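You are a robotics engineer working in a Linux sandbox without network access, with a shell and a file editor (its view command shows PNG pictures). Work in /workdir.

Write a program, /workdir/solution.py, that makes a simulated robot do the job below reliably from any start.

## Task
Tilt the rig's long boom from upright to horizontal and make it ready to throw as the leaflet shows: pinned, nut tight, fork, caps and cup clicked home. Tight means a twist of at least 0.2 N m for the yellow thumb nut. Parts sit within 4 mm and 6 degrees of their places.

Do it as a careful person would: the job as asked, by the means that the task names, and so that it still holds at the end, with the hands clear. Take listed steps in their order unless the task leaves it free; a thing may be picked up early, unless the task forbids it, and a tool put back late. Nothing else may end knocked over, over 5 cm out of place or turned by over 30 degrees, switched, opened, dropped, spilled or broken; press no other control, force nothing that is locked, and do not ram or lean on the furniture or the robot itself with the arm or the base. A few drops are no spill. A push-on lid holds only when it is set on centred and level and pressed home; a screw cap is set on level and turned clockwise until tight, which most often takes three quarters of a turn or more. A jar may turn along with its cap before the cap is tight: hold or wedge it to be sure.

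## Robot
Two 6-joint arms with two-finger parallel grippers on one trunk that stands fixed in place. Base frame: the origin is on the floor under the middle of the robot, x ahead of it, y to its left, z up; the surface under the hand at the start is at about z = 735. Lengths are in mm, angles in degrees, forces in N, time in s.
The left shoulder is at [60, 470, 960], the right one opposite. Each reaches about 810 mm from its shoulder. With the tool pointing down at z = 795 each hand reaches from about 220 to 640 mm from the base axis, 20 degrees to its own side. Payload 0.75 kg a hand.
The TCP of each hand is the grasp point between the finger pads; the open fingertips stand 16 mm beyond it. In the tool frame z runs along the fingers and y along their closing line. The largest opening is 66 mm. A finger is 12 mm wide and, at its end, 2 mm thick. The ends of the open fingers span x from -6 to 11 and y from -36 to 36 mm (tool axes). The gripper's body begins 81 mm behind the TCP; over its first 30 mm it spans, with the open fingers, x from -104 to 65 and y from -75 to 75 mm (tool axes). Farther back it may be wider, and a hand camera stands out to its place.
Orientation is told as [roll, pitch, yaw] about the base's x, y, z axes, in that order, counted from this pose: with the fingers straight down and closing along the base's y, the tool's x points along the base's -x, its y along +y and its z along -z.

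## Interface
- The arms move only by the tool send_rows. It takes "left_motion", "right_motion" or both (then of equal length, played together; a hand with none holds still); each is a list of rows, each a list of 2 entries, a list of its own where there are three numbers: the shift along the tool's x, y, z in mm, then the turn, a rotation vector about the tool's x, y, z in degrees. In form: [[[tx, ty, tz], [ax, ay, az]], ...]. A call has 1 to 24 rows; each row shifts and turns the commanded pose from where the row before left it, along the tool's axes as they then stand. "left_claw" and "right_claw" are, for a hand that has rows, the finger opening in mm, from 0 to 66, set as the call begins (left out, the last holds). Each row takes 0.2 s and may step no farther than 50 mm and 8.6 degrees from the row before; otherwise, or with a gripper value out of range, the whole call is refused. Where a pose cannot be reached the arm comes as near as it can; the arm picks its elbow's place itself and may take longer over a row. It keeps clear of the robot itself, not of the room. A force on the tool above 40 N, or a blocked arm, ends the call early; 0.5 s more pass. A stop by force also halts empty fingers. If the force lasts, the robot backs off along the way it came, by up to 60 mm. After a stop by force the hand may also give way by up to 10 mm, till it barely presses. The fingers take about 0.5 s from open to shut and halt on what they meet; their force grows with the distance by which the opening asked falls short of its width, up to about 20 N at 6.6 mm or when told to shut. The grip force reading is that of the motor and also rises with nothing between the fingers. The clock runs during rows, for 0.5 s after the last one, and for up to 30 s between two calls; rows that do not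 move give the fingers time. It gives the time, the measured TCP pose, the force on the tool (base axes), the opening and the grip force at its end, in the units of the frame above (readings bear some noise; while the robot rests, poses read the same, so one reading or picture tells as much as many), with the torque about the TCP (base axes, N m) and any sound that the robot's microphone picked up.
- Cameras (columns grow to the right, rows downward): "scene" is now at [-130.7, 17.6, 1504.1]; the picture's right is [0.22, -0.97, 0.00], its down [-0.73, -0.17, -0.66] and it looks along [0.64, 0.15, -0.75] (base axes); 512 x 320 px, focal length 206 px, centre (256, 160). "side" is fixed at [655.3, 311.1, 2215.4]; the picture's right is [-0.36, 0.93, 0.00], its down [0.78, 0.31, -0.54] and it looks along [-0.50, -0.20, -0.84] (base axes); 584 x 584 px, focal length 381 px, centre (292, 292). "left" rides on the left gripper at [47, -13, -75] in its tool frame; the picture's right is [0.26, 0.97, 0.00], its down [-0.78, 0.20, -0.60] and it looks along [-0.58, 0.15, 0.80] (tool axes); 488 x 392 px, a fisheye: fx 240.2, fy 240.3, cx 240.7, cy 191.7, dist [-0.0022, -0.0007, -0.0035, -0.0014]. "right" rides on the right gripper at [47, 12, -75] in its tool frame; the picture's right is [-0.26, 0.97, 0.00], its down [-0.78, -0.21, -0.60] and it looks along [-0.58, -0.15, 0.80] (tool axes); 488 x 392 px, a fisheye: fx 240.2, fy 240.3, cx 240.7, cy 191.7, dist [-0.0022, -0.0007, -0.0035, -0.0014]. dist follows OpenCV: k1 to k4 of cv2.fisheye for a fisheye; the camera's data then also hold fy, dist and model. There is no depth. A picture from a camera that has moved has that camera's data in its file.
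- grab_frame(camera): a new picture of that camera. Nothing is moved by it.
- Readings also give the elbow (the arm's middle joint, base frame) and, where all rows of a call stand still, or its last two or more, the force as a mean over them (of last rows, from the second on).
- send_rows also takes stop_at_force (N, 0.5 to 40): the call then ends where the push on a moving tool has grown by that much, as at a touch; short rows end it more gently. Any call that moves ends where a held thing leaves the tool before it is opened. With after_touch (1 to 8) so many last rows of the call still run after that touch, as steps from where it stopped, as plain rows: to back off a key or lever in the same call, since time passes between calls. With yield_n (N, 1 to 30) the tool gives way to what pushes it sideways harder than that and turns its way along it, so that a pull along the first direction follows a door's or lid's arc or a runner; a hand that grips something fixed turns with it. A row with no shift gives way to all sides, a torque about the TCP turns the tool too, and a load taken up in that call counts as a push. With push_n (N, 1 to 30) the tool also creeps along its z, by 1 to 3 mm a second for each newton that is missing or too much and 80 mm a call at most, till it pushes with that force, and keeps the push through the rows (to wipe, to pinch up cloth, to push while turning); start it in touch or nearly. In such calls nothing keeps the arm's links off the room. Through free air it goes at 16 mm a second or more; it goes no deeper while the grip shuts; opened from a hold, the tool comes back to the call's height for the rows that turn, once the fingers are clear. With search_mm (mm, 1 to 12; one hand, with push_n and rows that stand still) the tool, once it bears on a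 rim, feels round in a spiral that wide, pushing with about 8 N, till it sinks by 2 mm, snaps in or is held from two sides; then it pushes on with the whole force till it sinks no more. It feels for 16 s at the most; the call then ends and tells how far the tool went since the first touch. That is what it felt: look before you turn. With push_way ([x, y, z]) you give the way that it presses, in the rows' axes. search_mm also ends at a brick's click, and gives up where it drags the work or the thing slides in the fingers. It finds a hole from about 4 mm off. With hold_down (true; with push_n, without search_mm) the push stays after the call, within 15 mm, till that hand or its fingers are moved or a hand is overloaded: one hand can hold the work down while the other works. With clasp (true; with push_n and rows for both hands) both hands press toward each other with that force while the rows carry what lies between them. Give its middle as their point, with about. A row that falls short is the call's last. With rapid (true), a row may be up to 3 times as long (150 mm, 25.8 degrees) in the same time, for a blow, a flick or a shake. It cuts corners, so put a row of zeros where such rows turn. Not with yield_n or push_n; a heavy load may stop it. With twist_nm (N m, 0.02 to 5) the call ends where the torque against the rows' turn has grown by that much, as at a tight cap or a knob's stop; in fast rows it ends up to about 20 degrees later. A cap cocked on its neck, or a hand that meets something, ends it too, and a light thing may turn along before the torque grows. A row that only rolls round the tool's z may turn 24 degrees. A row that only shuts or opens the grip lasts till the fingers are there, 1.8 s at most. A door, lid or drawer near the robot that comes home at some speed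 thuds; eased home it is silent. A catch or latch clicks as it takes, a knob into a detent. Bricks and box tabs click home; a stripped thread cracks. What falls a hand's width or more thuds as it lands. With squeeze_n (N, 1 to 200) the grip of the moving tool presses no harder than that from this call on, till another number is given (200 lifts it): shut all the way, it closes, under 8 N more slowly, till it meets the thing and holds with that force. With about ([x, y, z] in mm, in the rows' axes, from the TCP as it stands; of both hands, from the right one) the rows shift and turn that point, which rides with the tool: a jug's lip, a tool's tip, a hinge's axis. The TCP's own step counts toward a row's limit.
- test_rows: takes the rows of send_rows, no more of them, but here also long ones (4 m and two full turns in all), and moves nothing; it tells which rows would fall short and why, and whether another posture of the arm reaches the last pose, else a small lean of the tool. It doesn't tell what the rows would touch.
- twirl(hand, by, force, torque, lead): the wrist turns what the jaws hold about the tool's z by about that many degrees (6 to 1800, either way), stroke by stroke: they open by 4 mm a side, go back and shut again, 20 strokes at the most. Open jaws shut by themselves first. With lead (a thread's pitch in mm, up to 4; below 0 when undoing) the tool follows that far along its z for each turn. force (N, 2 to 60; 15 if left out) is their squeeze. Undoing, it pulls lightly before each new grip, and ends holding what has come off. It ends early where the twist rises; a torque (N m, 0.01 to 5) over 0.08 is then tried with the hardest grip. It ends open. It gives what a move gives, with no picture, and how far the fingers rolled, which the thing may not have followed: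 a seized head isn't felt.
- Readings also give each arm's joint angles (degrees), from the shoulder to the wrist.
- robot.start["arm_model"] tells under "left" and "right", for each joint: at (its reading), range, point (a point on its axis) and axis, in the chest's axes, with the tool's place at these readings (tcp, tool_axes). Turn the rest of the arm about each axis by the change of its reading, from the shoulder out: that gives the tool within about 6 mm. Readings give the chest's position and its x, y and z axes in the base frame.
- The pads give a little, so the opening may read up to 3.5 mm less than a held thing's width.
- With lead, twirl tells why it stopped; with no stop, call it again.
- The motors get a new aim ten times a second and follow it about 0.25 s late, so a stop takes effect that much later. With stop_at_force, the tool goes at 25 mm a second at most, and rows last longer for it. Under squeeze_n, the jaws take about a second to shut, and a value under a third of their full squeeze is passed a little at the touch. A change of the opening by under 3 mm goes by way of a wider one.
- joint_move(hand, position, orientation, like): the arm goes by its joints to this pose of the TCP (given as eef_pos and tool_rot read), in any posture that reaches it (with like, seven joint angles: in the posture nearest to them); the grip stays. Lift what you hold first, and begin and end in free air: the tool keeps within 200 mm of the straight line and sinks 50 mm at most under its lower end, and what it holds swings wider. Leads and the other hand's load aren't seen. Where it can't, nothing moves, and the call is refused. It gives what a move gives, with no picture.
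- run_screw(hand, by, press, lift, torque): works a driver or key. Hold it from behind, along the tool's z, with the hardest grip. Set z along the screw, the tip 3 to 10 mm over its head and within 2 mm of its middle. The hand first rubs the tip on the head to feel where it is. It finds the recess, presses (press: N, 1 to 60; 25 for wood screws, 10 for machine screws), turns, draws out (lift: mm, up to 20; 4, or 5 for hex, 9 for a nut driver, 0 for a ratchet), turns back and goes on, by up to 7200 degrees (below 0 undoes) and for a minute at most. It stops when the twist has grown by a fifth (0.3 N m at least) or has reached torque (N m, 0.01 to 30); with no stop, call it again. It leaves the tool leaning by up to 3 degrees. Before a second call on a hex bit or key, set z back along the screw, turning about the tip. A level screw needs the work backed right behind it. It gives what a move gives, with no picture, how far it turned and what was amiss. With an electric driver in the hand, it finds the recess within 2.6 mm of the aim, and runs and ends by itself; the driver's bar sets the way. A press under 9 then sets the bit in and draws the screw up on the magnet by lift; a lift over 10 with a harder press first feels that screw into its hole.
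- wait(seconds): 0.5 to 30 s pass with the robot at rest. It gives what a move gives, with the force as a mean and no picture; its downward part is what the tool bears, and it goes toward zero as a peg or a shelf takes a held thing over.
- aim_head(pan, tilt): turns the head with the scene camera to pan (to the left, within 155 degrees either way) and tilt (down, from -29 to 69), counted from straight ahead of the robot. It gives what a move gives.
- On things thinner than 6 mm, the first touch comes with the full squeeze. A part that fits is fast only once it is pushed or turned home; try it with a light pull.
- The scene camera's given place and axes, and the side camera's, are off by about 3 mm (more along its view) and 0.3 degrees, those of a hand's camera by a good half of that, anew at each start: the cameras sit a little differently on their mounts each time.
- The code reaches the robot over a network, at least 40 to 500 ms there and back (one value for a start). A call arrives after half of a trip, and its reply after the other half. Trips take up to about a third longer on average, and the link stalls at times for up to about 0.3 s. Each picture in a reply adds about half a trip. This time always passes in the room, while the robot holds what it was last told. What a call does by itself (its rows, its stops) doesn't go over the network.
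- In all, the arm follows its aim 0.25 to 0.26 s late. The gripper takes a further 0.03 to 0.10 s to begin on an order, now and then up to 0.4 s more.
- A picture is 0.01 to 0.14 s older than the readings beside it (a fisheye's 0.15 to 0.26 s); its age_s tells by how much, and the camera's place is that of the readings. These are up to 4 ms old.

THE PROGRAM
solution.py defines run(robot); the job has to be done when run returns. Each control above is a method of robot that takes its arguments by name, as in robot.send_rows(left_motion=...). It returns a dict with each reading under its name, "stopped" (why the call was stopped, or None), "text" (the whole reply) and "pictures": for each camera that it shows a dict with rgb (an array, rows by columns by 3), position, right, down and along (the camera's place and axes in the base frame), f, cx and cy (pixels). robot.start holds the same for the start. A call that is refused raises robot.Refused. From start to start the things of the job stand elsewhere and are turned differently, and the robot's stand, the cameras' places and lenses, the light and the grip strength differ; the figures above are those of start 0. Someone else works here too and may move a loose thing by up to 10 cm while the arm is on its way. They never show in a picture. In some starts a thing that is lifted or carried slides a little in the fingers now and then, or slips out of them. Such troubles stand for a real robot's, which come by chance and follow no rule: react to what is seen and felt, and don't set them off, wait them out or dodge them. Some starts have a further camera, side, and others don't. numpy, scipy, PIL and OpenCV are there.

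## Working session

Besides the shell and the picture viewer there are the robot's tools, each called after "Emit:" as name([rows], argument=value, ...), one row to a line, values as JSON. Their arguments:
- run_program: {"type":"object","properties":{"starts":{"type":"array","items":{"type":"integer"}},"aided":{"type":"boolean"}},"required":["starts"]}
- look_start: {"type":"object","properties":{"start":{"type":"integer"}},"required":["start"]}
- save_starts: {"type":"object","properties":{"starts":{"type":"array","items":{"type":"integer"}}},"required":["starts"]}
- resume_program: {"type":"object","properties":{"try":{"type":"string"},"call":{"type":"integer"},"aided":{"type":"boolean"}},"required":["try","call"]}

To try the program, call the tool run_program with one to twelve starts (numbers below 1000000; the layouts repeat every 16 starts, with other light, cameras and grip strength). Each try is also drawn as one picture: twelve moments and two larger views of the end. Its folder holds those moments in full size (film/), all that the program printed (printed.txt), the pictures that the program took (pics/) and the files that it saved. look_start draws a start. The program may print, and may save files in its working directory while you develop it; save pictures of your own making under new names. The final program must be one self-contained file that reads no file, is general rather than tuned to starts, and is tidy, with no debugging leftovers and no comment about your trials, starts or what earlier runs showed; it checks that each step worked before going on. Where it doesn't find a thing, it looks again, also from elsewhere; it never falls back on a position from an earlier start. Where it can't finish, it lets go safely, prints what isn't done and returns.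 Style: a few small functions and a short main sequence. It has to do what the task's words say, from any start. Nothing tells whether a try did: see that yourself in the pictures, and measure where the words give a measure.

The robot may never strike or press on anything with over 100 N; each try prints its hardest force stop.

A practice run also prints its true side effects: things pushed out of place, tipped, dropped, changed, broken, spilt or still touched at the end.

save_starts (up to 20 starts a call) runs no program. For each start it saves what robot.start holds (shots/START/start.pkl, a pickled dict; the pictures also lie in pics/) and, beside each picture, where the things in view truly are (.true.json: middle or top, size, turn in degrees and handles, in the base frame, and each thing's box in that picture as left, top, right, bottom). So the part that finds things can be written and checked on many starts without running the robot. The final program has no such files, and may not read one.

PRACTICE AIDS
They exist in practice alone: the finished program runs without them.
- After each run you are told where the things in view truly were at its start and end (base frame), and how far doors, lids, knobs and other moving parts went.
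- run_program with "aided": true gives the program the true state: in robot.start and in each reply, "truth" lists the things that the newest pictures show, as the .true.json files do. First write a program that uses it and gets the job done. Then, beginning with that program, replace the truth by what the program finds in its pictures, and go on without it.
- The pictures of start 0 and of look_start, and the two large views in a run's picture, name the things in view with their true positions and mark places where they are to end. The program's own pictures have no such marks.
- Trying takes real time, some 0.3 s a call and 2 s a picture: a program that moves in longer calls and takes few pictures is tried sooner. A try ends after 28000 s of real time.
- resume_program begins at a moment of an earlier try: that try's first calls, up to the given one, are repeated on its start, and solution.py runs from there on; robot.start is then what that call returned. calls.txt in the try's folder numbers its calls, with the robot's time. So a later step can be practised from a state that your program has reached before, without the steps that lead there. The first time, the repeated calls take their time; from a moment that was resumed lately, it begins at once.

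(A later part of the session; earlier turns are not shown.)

```bash
cd /workdir; ls; ls w w/src; wc -l w/src/*.py; cat w/hook.py; cat solution.py
```

```text
pics
runs
shots
solution.py
start0
w
w:
P_rig.pkl
__pycache__
base0.py
bundle.py
cam0.py
dev.py
err.pkl
hook.py
jd.py
k1.py
kin0.py
mod1.py
mod2.py
mont.py
ov.py
src
sv.py
t.py
tr.sh
v.py

w/src:
__pycache__
a_geom.py
b_models.py
c_vision.py
d_arm.py
e_world.py
f_see.py
g_plan.py
h_work.py
   236 w/src/a_geom.py
   177 w/src/b_models.py
   278 w/src/c_vision.py
   311 w/src/d_arm.py
   147 w/src/e_world.py
   293 w/src/f_see.py
   111 w/src/g_plan.py
   460 w/src/h_work.py
  2013 total
"debug hooks: wrap functions of the src modules"
import sys,time,pickle,copy,os,re,traceback
sys.path[:0]=['/workdir/w','/workdir/w/src']
import numpy as np, cv2
from dev import Log
MODS=[]
def wrap(name,after=None,before=None):
    mods=[m for n,m in sys.modules.items() if re.match(r'[a-z]_[a-z]+$',n) and hasattr(m,name) and '/w/src' in getattr(m,'__file__','')]
    f=getattr(mods[0],name)
    def g(*a,**k):
        t=time.time(); c=before(*a,**k) if before else None
        r=f(*a,**k)
        if after: after(r,time.time()-t,c,*a,**k)
        return r
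    for m in mods: setattr(m,name,g)
OUT=[None]
def say(*a):
    if OUT[0] is None: OUT[0]=open('trace.txt','a')
    print(*a,file=OUT[0],flush=True)
N=[0]; WORLD=[None]
def overlay(world,arm,tag='',view=None):
    import f_see as S
    from mod1 import draw
    from PIL import Image
    v=view or arm.view; B=S.inv(v.pose); N[0]+=1; f=v.fingers
    items=[(t.shape,B@t.pose,[(o.shape,B@o.pose,-.3) for o in world.known([t,world.stand])]) for t in world.known([world.stand])]
    im=(255*(np.clip(v.rgb,0,255)/255)**.8).astype(np.uint8); im=cv2.resize(im,None,fx=2,fy=2,interpolation=cv2.INTER_CUBIC)
    def dots(sh,T,bl,col):
        for u in S.Trace(v,sh,T,bl,0).pixels: cv2.circle(im,tuple(np.round(((u+.5)*2-.5)*8).astype(int)),5,col,-1,cv2.LINE_AA,3)
    for sh,T,bl in items: dots(sh,T,bl,(0,255,0))
    if arm and arm.held:
        v.fingers=f[:1]; dots(arm.held.shape,S.inv(arm.lens())@arm.in_hand,[],(0,255,255)); v.fingers=f
    Image.fromarray(im[::-1,::-1] if v.dist is not None else im).save(f'o{N[0]:03d}.jpg',quality=88); return N[0]
import h_work as _S
ARMK=('error','doubt','way','trim','load','a','command','mount','in_hand','gripped','sightings','opening','adrift','hold','snaps','pops')
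def checkpoint(name,world,extra=None,quiet=False):
    R=world.arms[0].robot; n=len(R.log)-1+R.__dict__.get('offset',0)
    st=dict(things=[(t.pose,t.fixed,t.merit) for t in world.things],tilt=world.tilt,zone=world.zone,call=n,extra=extra,
            arms=[({k:getattr(a,k,None) for k in ARMK},world.things.index(a.held) if a.held else None) for a in world.arms])
    pickle.dump(st,open(f'cp_{name}.pkl','wb'))
    if not quiet: say('== checkpoint',name,'call',n)
def start_no(): return int(re.search(r'start(\d+)',os.getcwd()).group(1))
def restore(robot,run,start,name):
    st=pickle.load(open(f'/workdir/runs/{run:03d}_start{start}/cp_{name}.pkl','rb'))
    class R: Refused=Exception
    R.start=pickle.load(open(f'/workdir/shots/{start%16}/start.pkl','rb'))
    W=_S.World([_S.Arm(R,x) for x in ('left','right')])
    for t,(p,f,m) in zip(W.things,st['things']): t.pose,t.fixed,t.merit=p,f,m
    W.tilt,W.zone=st['tilt'],st['zone']
    for a,(d,h) in zip(W.arms,st['arms']):
        a.__dict__.update(d); a.robot=robot; a.held=None if h is None else W.things[h]
    if robot is not None: robot.offset=st['call']
    return W,st['extra']
def wrap_method(cls,name,after=None,before=None):
    f=getattr(cls,name)
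    def g(*a,**k):
        t=time.time(); c=before(*a,**k) if before else None
        r=f(*a,**k)
        if after: after(r,time.time()-t,c,*a,**k)
        return r
    setattr(cls,name,g)
def notes(text): return [l for l in text.split('\n') if l and not l.startswith(('t:','left_','right_','chest','head','stops so far','left joints','right joints'))]
def standard(S):
    S.print=lambda *a: (say('!!!',*a),print(*a))
    from sv import true_parts
    def looked(r,dt,c,world,arm,parts=(),afresh=None):
        tp=true_parts(start_no(),world); WORLD[0]=world
        say('look',arm.side,overlay(world,arm) if not arm.held else '','%.1fs'%dt,arm.a.round(),' '.join('%s%s %.2f:%.0f'%(p.name[:3],'*'*(p in r),p.merit,min([np.linalg.norm(p.middle()-q) for n,q,y in tp if n==p.name]+[999])) for p in parts if p.pose is not None))
    wrap('look',looked)
    wrap('locate',lambda r,dt,c,world,arm: checkpoint('v%d'%(N[0]+1),world,(arm.side,len(arm.robot.log)-1),True))
    wrap('locate',lambda r,dt,c,world,arm: say(' locate %.0f'%r,S.untwist(S.inv(c)@arm.view.pose).round(1),'tilt %.2f'%world.tilt),lambda world,arm:arm.view.pose.copy())
    wrap('feel',lambda r,dt,c,arm: say(' feel',overlay(WORLD[0],arm),S.untwist(S.inv(S.PADS)@arm.in_hand@S.inv(arm.gripped)@S.PADS).round(1),'%.0f/%.0f'%r[0][:2],'%.0f/%.0f'%max(x[:2] for x in r[1]),'SLID'*(arm.in_hand is not r[0][2])))
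    wrap('refit',lambda r,dt,c,world,arm,part,T,*a: say(' refit',part.name,S.untwist(S.inv(T)@r[0]).round(1),'%.2f %.2f %.0f'%r[1:]))
    wrap('pick',None,lambda world,arm,part,hold,tool: say('pick',part.name,arm.side,S.untwist(part.holds[0][hold]).round(),arm.angles(tool).round()))
    wrap('relay',lambda r,dt,c,world,part,*a: say('relay',part.name,'%.1f'%r[0],'%.0fs'%dt))
    def followed(r,dt,c,arm,path,step=40,force=(0,0,0),**k):
        T=arm.tool(path[-1]); rp=arm.reply
        say('   mv',(T[:3,3]-c[:3,3]).round(1),'miss',arm.miss(T,(4,0,12)).round(1),'dq',np.array2string(path[-1]-arm.a,precision=2),arm.way.astype(int),'F',rp[arm.side+'_wrist_force'],'o',arm.opening,*(['push',np.round(force)] if np.any(force) else []),*notes(arm.reply['text']))
    wrap_method(S.Arm,'follow',followed,lambda arm,*a,**k: arm.tool())
    G=[None]
    def glide0(arm,T,point,way,short,*a): G[0]=(T,point,way); say('  glide',short[0][0],arm.miss(T,point).round(1),'rot',S.untwist(S.inv(arm.tool())@T)[3:].round(1))
    wrap_method(S.Arm,'glide',lambda r,*a,**k: say('  glide ->',r),glide0)
    wrap_method(S.Arm,'nudge',lambda r,dt,c,arm,p,d,*a: say('    n',d.round(1),arm.miss(*G[0][:2]).round(1),'%.0f'%arm.borne(),*notes(arm.reply['text'])))
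    wrap_method(S.Arm,'bear',lambda r,dt,c,arm,f: say('    s[%d]'%-f[2],(arm.tool()[:3,3]-c).round(1),arm.reply[arm.side+'_wrist_force'],*notes(arm.reply['text'])),lambda arm,f:arm.tool()[:3,3])
    wrap_method(S.Arm,'seek',lambda r,dt,c,arm,*a: say('   seek',arm.miss(*G[0][:2]).round(1),'%.0fs'%(arm.reply['t']-c),arm.reply[arm.side+'_wrist_force'],*[l[:110] for l in notes(arm.reply['text'])]),lambda arm,*a: arm.reply['t'])
    def wrung(r,dt,c,arm):
        say('  wring %.2f'%r,'lag %.1f'%(arm.command-arm.a)[5],'j6 %.0f'%arm.a[5],'o',arm.opening,arm.reply[arm.side+'_wrist_force'],*notes(arm.reply['text']))
    wrap_method(S.Arm,'wring',wrung)
    def called(r,dt,c,arm,control,**k):
        if arm.reply['stopped']: say('  STOP',arm.side,control,arm.a.round(),arm.reply[arm.side+'_wrist_force'],arm.reply[arm.side+'_wrist_torque'],arm.reply['stopped'][:130])
    wrap_method(S.Arm,'call',called)
    def tried(r,dt,c,world,step,*things):
        if step is not S.bring_forward: checkpoint(step.__name__+''.join(str(world.parts.index(t)) for t in things),world,quiet=True)
        say('== end',r,'t %.0f'%max(a.reply['t'] for a in world.arms),'call',len(world.arms[0].robot.log)-1,'tilt %.1f'%world.tilt); world.arms[0].robot.save()
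    wrap('attempt',tried,lambda world,step,*things: say('#####',step.__name__,*[t.name for t in things]))
    init=S.Trouble.__init__
    def troubled(self,*a): say('  TROUBLE',*a); init(self,*a)
    S.Trouble.__init__=troubled
    for n in ('reach_for','grip','line_up','enter','press','let_go','set_down','put_aside'):
        if hasattr(S,n): wrap(n,lambda r,dt,c,*a,n=n,**k: say('<',n,r if np.ndim(r)==0 else np.round(r,1) if np.ndim(r)==1 else '','%.0fs'%dt),lambda *a,n=n,**k: say('>',n))

def revisit(run,start,n):
    "the world as it was just after locating picture n, and the arm"
    W,(side,i)=restore(None,run,start,f'v{n}'); arm=W.arms[side=='right']
    L=pickle.load(open(f'/workdir/runs/{run:03d}_start{start}/log.pkl','rb')); arm.view=_S.View(L[i][2]['pictures'][side])
    for a in W.arms: a.aimed()
    return W,arm
import sys; sys.path[:0]=['/workdir/w','/workdir/w/src']
from hook import *
import h_work as S
standard(S)
def run(robot):
    robot=Log(robot)
    try: S.run(robot)
    finally: robot.save(); say('cpu %.0f'%time.process_time())
```

```bash
cd /workdir/w/src; cat a_geom.py b_models.py
```

```text
"""Ready the throwing boom: fork, boom, pin, extension, caps, cup, discs, nut and ball.

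Lengths are in mm and angles in degrees. A pose is a 4 x 4 matrix.
"""
import collections
import contextlib
import copy
import functools
import itertools

import cv2
import numpy as np
from scipy.linalg import block_diag
from scipy.spatial import ConvexHull
from scipy.spatial.transform import Rotation

X, Y, Z = np.eye(3)
RAD = np.pi / 180
TABLE = 735.0


# ---------------------------------------------------------------- poses

def unit(v):
    v = np.asarray(v, float)
    return v / np.maximum(np.linalg.norm(v, axis=-1, keepdims=True), 1e-9)


def pose(p=(0, 0, 0), R=np.eye(3)):
    T = np.eye(4)
    T[:3, :3], T[:3, 3] = R, p
    return T


def shift(x=0.0, y=0.0, z=0.0):
    return pose((x, y, z))


def turn(vector):
    return pose(R=cv2.Rodrigues(np.asarray(vector, float) * RAD)[0])


def inv(T):
    return pose(-T[:3, 3] @ T[:3, :3], T[:3, :3].T)


def carry(T, points):
    return np.asarray(points, float) @ T[:3, :3].T + T[:3, 3]


def moved(T, d):
    return pose(T[:3, 3] + d, T[:3, :3])


def twist(x):
    """The pose of a shift and a rotation vector."""
    return pose(x[:3], turn(x[3:6])[:3, :3])


def untwist(T):
    return np.r_[T[:3, 3], Rotation.from_matrix(T[:3, :3]).as_rotvec(degrees=True)]


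def angle(a, b):
    return np.arccos(np.clip(unit(a) @ unit(b), -1, 1)) / RAD


def between(a, b):
    """The shortest turn that takes direction a to direction b."""
    axis = np.cross(a, b)
    if np.linalg.norm(axis) < 1e-6:
        axis = np.cross(a, X if abs(unit(a)[0]) < 0.7 else Y)
    return turn(unit(axis) * angle(a, b))


def slope(f, x, h=1e-3):
    f0 = f(x)
    return np.array([(f(x + d) - f0) / h for d in h * np.eye(len(x))]).T


# ---------------------------------------------------------------- shapes

class Shape:
    """Convex solids, for hiding and collision, and samples of their edges, for fitting to pictures.

    An edge sample is a point, its direction, the normals of the two faces that meet there, the
    rounding, its solid and a mark (1 where it is the rim of a dark hole).
    """

    def __init__(self, colour=None):
        self.colour, self.planes, self.first, self.clouds = colour, np.zeros((0, 4)), [], []
        self.edges, self.rounds, self.points = np.zeros((0, 16)), [], np.zeros((0, 3))

    def hull(self, corners):
        corners = np.asarray(corners, float)
        hull = ConvexHull(corners)
        self.first.append(len(self.planes))
        self.planes = np.vstack([self.planes, np.unique(hull.equations.round(5), axis=0)])
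        pairs = {tuple(sorted(p)) for s in hull.simplices for p in itertools.combinations(s, 2)}
        along = np.vstack([np.linspace(corners[a], corners[b], 2 + int(np.linalg.norm(corners[a] - corners[b]) / 6))
                           for a, b in sorted(pairs)])
        spaced = along[np.unique(along // 6, axis=0, return_index=True)[1]]
        self.clouds.append(np.vstack([corners[hull.vertices], spaced]))
        self.points = np.vstack(self.clouds)
        self.low, self.high = self.points.min(axis=0), self.points.max(axis=0)
        self.middle = (self.low + self.high) / 2
        self.size = np.linalg.norm(self.points - self.middle, axis=1).max()
        return self

    def edge(self, points, along, one, other, bevel, step, mark=0):
        rows = np.zeros((len(points), 16))
        rows[:, 0:3], rows[:, 3:6], rows[:, 6:9], rows[:, 9:12] = points, along, one, other
        rows[:, 12:] = bevel, len(self.first) - 1, mark, step
        self.edges = np.vstack([self.edges, rows])

    def line(self, a, b, one, other, bevel=0.0, mark=0):
        a, b = np.asarray(a, float), np.asarray(b, float)
        length = np.linalg.norm(b - a)
        n = max(2, int(length / 2 + 0.37))
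        self.edge(a + np.outer((np.arange(n) + 0.5) / n, b - a), unit(b - a), one, other, bevel, length / n, mark)
        return self

    def box(self, xs, ys, zs, bevel=0.0, T=np.eye(4), drawn=True, corner=1.0):
        span = np.sort(np.array([xs, ys, zs], float))
        self.hull(carry(T, list(itertools.product(*span))))
        for k, a, b in itertools.product(range(3) if drawn else (), (0, 1), (0, 1)):
            i, j = (k + 1) % 3, (k + 2) % 3
            ends = np.zeros((2, 3))
            ends[:, k] = span[k] + np.array([1, -1]) * min(bevel + corner, 0.4 * np.ptp(span[k]))
            ends[:, i], ends[:, j] = span[i, a] + bevel * (1 - 2 * a), span[j, b] + bevel * (1 - 2 * b)
            self.line(*carry(T, ends), T[:3, i] * (2 * a - 1), T[:3, j] * (2 * b - 1), bevel)
        return self

    def circle(self, centre, normal, radius, bevel=0.0, mark=0):
        frame = between(Z, normal)[:3, :3]
        n = max(10, int(radius * 3 + 0.37))
        a = 2 * np.pi * np.arange(n) / n
        out = np.c_[np.cos(a), np.sin(a), 0 * a] @ frame.T
        self.edge(centre + out * (radius - bevel) - frame[:, 2] * bevel, np.cross(frame[:, 2], out), frame[:, 2],
                  -out if mark else out, bevel, 2 * np.pi * radius / n, mark)
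        return self

    def holes(self, centres, normal, radius):
        for centre in centres:
            self.circle(np.asarray(centre, float), normal, radius, mark=1)
        return self

    def rod(self, a, b, radius, bevel=(0.0, 0.0), drawn=True):
        """A cylinder from a to b; a bevel of None leaves that end's rim undrawn."""
        a, b = np.asarray(a, float), np.asarray(b, float)
        t = np.arange(16) * np.pi / 8
        ring = radius * np.c_[np.cos(t), np.sin(t), 0 * t] @ between(Z, b - a)[:3, :3].T
        self.hull(np.vstack([a + ring, b + ring]))
        if drawn:
            axis = unit(b - a)
            for end, normal, rounding in ((a, -axis, bevel[0]), (b, axis, bevel[1])):
                if rounding is not None:
                    self.circle(end, normal, radius, rounding)
            self.rounds.append((a + axis * (bevel[0] or 0), b - axis * (bevel[1] or 0), radius, len(self.first) - 1))
        return self

    def ball(self, centre, radius):
        centre = np.asarray(centre, float)
        self.hull(centre + radius * unit([p for p in itertools.product((-1, 0, 1), repeat=3) if any(p)]))
        self.rounds.append((centre, centre, radius, len(self.first) - 1))
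        return self

    def inner(self):
        """Some points spread through the shape, well within its outline."""
        points = np.random.default_rng(0).uniform(self.low, self.high, (3000, 3))
        points = points[self.gap(points) < -1.2]
        chosen = [np.linalg.norm(points - self.middle, axis=1).argmin()]
        for _ in range(47):
            chosen.append(np.linalg.norm(points[:, None] - points[chosen], axis=2).min(axis=1).argmax())
        return points[chosen]

    def gap(self, points):
        """A lower bound of each point's distance from the shape; below zero inside it."""
        return np.maximum.reduceat(points @ self.planes[:, :3].T + self.planes[:, 3], self.first, axis=1).min(axis=1)

    def hides(self, eye, points, grow=0.0, own=None):
        """Which of the points the shape hides from the eye."""
        start = self.planes[:, :3] @ eye + self.planes[:, 3] - grow
        rate = (points - eye) @ self.planes[:, :3].T
        t = -start / np.where(np.abs(rate) < 1e-9, 1e-9, rate)
        enter = np.maximum.reduceat(np.where(rate < 0, t, 0), self.first, axis=1)
        leave = np.minimum.reduceat(np.where(rate >= 0, t, 1), self.first, axis=1)
        hit = (enter < leave) & (enter < 1)
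        if own is not None:
            hit[np.arange(len(points)), own] = False
        return hit.any(axis=1)

    def facing(self, eye):
        """Every edge as seen from the eye: points, directions, outward sides, lengths, kinds and solids.

        The kind is 0 for a crease, 1 for an outline, 2 for a hole's rim and -1 for one turned away.
        """
        e = self.edges
        view = unit(eye - e[:, 0:3])
        a, b = np.sum(view * e[:, 6:9], 1), np.sum(view * e[:, 9:12], 1)
        kind = np.where(e[:, 14] > 0, np.where(a > 0.22, 2, -1), np.where(a * b < 0, 1, np.where(np.minimum(a, b) > 0.15, 0, -1)))
        out = np.where((kind == 1)[:, None], unit(np.abs(b)[:, None] * e[:, 6:9] + np.abs(a)[:, None] * e[:, 9:12]),
                       unit(e[:, 6:9] + e[:, 9:12]))
        rows = [np.c_[e[:, 0:3] + out * e[:, 12:13], e[:, 3:6], np.where(e[:, 14:15] > 0, -e[:, 9:12], out), e[:, 15], kind, e[:, 13]]]
        rows += [round_outline(eye, *one) for one in self.rounds]
        return np.vstack(rows)


def apart(a, b, T, enough):
    """The distance between shape a and shape b at pose T in a's frame."""
    least = enough
    for shape, points in ((a, carry(T, b.points)), (b, carry(inv(T), a.points))):
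        near = points[np.all((points > shape.low - enough) & (points < shape.high + enough), axis=1)]
        if len(near):
            least = min(least, shape.gap(near).min())
    return least


def round_outline(eye, a, b, radius, solid):
    """The outline of a cylinder's side, or of a ball, as seen from the eye."""
    length = np.linalg.norm(b - a)
    if length == 0:
        frame = between(Z, eye - a)[:3, :3]
        t = np.arange(80) * np.pi / 40
        sine = min(radius / np.linalg.norm(eye - a), 0.99)
        out = np.c_[np.cos(t) * np.sqrt(1 - sine ** 2), np.sin(t) * np.sqrt(1 - sine ** 2), 0 * t + sine] @ frame.T
        points, along, step = a + radius * out, unit(np.cross(frame[:, 2], out)), radius * np.pi / 40
    else:
        axis, n = (b - a) / length, max(2, int(length / 2 + 0.37))
        flat = eye - a - axis * ((eye - a) @ axis)
        sine = min(radius / max(np.linalg.norm(flat), 1e-6), 0.99)
        out = np.repeat([unit(flat) * sine + side * np.cross(axis, unit(flat)) * np.sqrt(1 - sine ** 2) for side in (1, -1)], n, 0)
        points = a + np.outer(np.tile((np.arange(n) + 0.5) / n, 2), b - a) + radius * out
        along, step = np.tile(axis, (2 * n, 1)), length / n
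    return np.c_[points, along, out, np.tile([step, 1, solid], (len(points), 1))]
from a_geom import *


# ---------------------------------------------------------------- the kit and the hands
# The rig's frame lies on the table under the pivot, and the boom's at the pivot; the long arm points along -y.
# A colour is (log red / green, log blue / green) in a picture balanced on the table's wood.

WOOD, BLACK, GREY, WHITE = (0.18, -0.29), (0.06, -0.1), (0.04, -0.07), (0.04, -0.11)
SAME = np.eye(4)
SPECK = Shape().box((-2, 2), (-2, 2), (-2, 2), drawn=False)
PAD = 4.2  # the middle of the finger pads, along the tool's x


def rig_shape():
    s = Shape().box((-41.8, 41.8), (-184.9, 75), (0, 8), 0.5, corner=2)
    s.holes([(x, 50 - 10 * k, 8) for x in (-34, 34) for k in range(22)], Z, 2.35)
    for x, y in itertools.product((-30, 30), (65, -175)):
        s.circle(np.array([x, y, 9.5]), Z, 3.65, 0.5)
    s.box((-16.3, 16.3), (-112.3, -87.7), (7, 22), 1)
    for g in (-1, 1):
        s.line((g * 8.3, -104.3, 22), (g * 8.3, -95.7, 22), Z, -g * X, mark=1)
        s.line((-7.3, -100 + g * 5.3, 22), (7.3, -100 + g * 5.3, 22), Z, -g * Y, mark=1)
    for g in (-1, 1):
        s.box((g * 13.9, g * 22.1), (-6.2, 6.2), (7, 114), 0.8, corner=5)
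        s.box((g * 13, g * 22), (-55, 55), (8, 21), drawn=False)
        for h in (-1, 1):
            foot, top = np.array([0, h * 40, 13.1]), np.array([0, h * 6, 71.5])
            s.box((g * 22, g * 30.1), (-4.9, 4.9), (-5, 72.6), 0.8, moved(between(Z, top - foot), foot), corner=5)
    return s.rod((-13, 0, 100), (13, 0, 100), 10, drawn=False)


def boom_shape():
    s = Shape().box((-8, 8), (-192.8, 82), (-5.9, 5.9), 0.8, corner=3)
    for g in (-1, 1):
        s.holes([(g * 8, 10 * k - 0.4, 0) for k in range(-18, 8)], g * X, 2.4)
    for y in (-148, -184):
        s.rod((0, y, 5.9), (0, y, 24.3), 2.75, (None, 0.5))
    return s.rod((0, 65, 5.9), (0, 65, 9), 12).rod((0, 65, 9), (0, 65, 57.2), 3.75, (None, 0.3))


def holder_shape():
    s = Shape().box((-29, 29), (-72, 69), (0, 8), 0.5).box((-16, 16), (-53, -29), (8, 23), 0.8)
    return s.rod((0, 32, 8), (0, 32, 12), 17, (None, 0.3)).holes([(0, 32, 12)], Z, 14)


def leaflet_shape():
    s = Shape().hull([(x, y, z) for x, z in ((0, 0), (132, 267), (193, 0)) for y in (-210, 210)])
    foot, top, front = np.array([0, 210, 1]), np.array([66, 210, 133]), unit((-2, 0, 1))
    for g in (-1, 1):
        s.line(foot * [1, g, 1], top * [1, g, 1], front, unit(g * Y - 3 * front))
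    return s.line(foot * [1, -1, 1], foot, front, unit(-Z - 3 * front))


def fork_shape():
    s = Shape((-0.38, -0.16)).box((-7.7, 7.7), (-4.8, 4.8), (0, 11.5), 0.5).box((-9, 9), (-9.05, 9.05), (10.6, 83.9), 0.8)
    for g in (-1, 1):
        s.holes([(g * 9, 0, 19.7 + 10 * k) for k in range(5)], g * X, 2.35)
    for g in (-1, 1):
        s.box((g * 9.1, g * 16.4), (-9.05, 9.05), (69.8, 111), 1.2)
        s.holes([(g * 16.4, 0, 100.4)], g * X, 3.1).holes([(g * 9.1, 0, 100.4)], -g * X, 3.1)
    return s


def pin_shape():
    s = Shape((0.76, -0.2)).box((-10, 10), (-9, 9), (-9, 9), 3)
    return s.rod((10, 0, 0), (47.3, 0, 0), 2.85, (None, None)).ball((47.3, 0, 0), 2.85)


def extension_shape():
    s = Shape(WHITE).box((-8.8, 8.8), (-148, 9.3), (0, 10.1), 0.6, corner=4)
    for z, normal in ((10.1, Z), (0, -Z)):
        s.holes([(0, 0, z), (0, -36, z)], normal, 3.25).holes([(0, -51.2 - 10 * k, z) for k in range(8)], normal, 2.55)
    return s.rod((0, -135.5, 10.1), (0, -135.5, 18), 2.9, (None, 0.5))


def round_shape(colour, radius, height, bevel, bore=None):
    s = Shape(colour).rod((0, 0, 0), (0, 0, height), radius, bevel)
    return s.holes([(0, 0, height)], Z, bore) if bore else s


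def finger_edges(opening):
    """The fingers' sharp edges in the tool's frame."""
    s = Shape().hull(np.vstack([np.eye(3), -np.ones(3)]) - 300 * Z)
    far, near, tip = np.array([-1.2, -0.1, 16.4]), np.array([8.2, 3.2, 16.4]), np.array([10, 0, 16.4])
    lines = [(far, (-27.4, 7.2, -56), 0.03, 0.85, (-0.1, -1, 0.1), (-1, 0, 0.35)),
             (near, (18.8, 25.6, -36), 0.03, 0.8, (1, 0, 0.16), (0, 1, 0.4)), (far, tip, 0.1, 0.9, -Y, Z)]
    for g, (a, b, begin, end, one, other) in itertools.product((-1, 1), lines):
        mirror = np.array([1, g, 1])
        s.line(*((a + (b - a) * t + Y * opening / 2) * mirror for t in (begin, end)), unit(one) * mirror, unit(other) * mirror)
    return s


def add_fingers(s, opening):
    blade = [(x, y, 16) for x in (-1, 10) for y in (0, 2.5)] + [(19, 5, -36), (19, 25.6, -36)]
    blade += [(x, y, -56) for x in (-27.4, 19) for y in (7.2, 25.6)]
    root = [(x, y, z) for x, z in ((18, -36), (25, -43), (28, -50), (27, -58), (22, -81), (-26, -81), (-27, -56)) for y in (6.5, 25.6)]
    for g, corners in itertools.product((-1, 1), (blade, root)):
        s.hull((corners + Y * opening / 2) * [1, g, 1])
    return s


@functools.lru_cache(None)
def finger_shape(opening):
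    """What the hand hides from its own camera."""
    return add_fingers(Shape(), opening).box((-60, -30), (-300, 300), (-111, -54), drawn=False)


@functools.lru_cache(None)
def hand_shape(sign, opening):
    s = add_fingers(Shape(), opening)
    for box in (((-24, 26), (-75, 75), (-111, -78)), ((-105, -20), (-25, 25), (-136, -98)),
                ((20, 66), (0, 26 * sign), (-100, -70)), ((-32, 32), (-32, 32), (-225, -111))):
        s.box(*box, drawn=False)
    return s


class Thing:
    """Something on the table. A part also has ways to rest, turns that leave it alike, and places to grip it.

    A grip is a point, the closing line, the width there and a cost. The nose is the point that enters its seat first.
    """

    def __init__(self, name, shape, rests=(SAME,), twins=(SAME,), grips=(), mass=0.02, nose=(0, 0, 0)):
        self.name, self.shape, self.mass, self.nose = name, shape, mass, np.array(nose, float)
        self.twins, self.grips, self.round = np.array(twins), grips, len(twins) > 4
        self.rests = [moved(T, -Z * carry(T, shape.points)[:, 2].min()) for T in rests]
        self.pose, self.fixed, self.merit, self.last = None, shape.colour is None, 0.0, None

    def middle(self):
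        return carry(self.pose, self.shape.middle)

    def lose(self):
        """Keep only where it was last."""
        if self.pose is not None:
            self.last, self.pose, self.fixed, self.merit = self.middle(), None, False, 0.0

    def holds(self):
        """Every way to hold it: the tool's poses in its frame, the widths and the costs."""
        found = []
        for (point, line, width, cost), a, (depth, shallow) in itertools.product(
                self.grips, range(0, 360, 15), ((11, 0), (7, 0.1), (4.5, 0.3), (3, 0.9))):
            T = pose(point) @ between(Y, line) @ turn(Y * a) @ shift(-PAD, 0, depth - 16)
            if min(apart(hand_shape(sign, round(width) + 4), self.shape, inv(T), 2) for sign in (-1, 1)) > 0.5:
                found.append((T, width, cost + shallow))
        return [np.array(column) for column in zip(*found)]


def boom():
    return Thing("boom", boom_shape(), grips=[((0, -y, 0), g * line, width, (170 - y) / 200) for y in (60, 130, 166) for g in (-1, 1)
                                              for line, width in ((X, 16), (Z, 11.8))])


def joint():
    """The boom's end with the extension and the inner cap on it, as something to clamp from below and above."""
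    return Thing("joint", SPECK, twins=[turn(Y * a) for a in (0, -10, 10)], grips=[((-3, 0, 0), g * Z, 36, 0) for g in (-1, 1)])


def kit():
    """The loose parts, in the leaflet's order."""
    spun = [turn(Z * a) for a in range(0, 360, 15)]
    side, over = turn(X * 90), turn(X * 180)
    fork = Thing("fork", fork_shape(), (SAME, side, turn(Y * 82.8)), (SAME, turn(Z * 180)), [
        ((0, 0, 77), Y, 18, 0), ((0, 0, 55), Y, 18, 0), ((0, 0, 52), X, 18, 0), ((0, 0, 80), X, 33, 0.1), ((0, 0, 101), X, 33, 0.5)], 0.04)
    pin = Thing("pin", pin_shape(), (SAME, turn(Y * -90)), [turn(X * a) for a in range(0, 360, 90)], [((-1, 0, 0), Y, 18, 0)], nose=(50, 0, 0))
    extension = Thing("extension", extension_shape(), (SAME, turn(Y * 90), turn(Y * -90), turn(X * -3.1) @ turn(Y * 180)), nose=(0, -18, 0),
                      grips=[((0, y, z), g * X, 17.6, cost) for y, cost in ((-18, 0.8), (-45, 0), (-70, 0.3), (-100, 1.5))
                             for z in (6, 8) for g in (-1, 1)])
    cap = round_shape(BLACK, 7.4, 14, (0.3, 1.7))
    caps = [Thing("cap", cap, (SAME, side), spun, [((0, 0, 8), Y, 15, 0)]) for _ in range(2)]
    cup = round_shape((0.46, 0.16), 23, 24, (0.5, 0.5), 20).holes([(0, 0, 9.8)], Z, 3.35)
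    cup = Thing("cup", cup, (SAME, over, side), spun, [((0, 0, 14), Y, 46, 0)])
    disc = round_shape(GREY, 25, 11.9, (0.7, 0.7), 4.75)
    discs = [Thing("disc", disc, (SAME,), spun, [((0, 0, 7), Y, 50, 0)], 0.15) for _ in range(3)]
    nut = Thing("nut", round_shape((0.2, -0.95), 12.8, 15, (0.8, 0.8), 4.4), (SAME, side), spun, [((0, 0, 9), Y, 25, 0)])
    ball = Thing("ball", Shape((0.6, -0.74)).ball((0, 0, 0), 26), (SAME,), spun, [((0, 0, 0), Y, 52, 0)])
    return [fork, pin, extension, *caps, cup, *discs, nut, ball]
```

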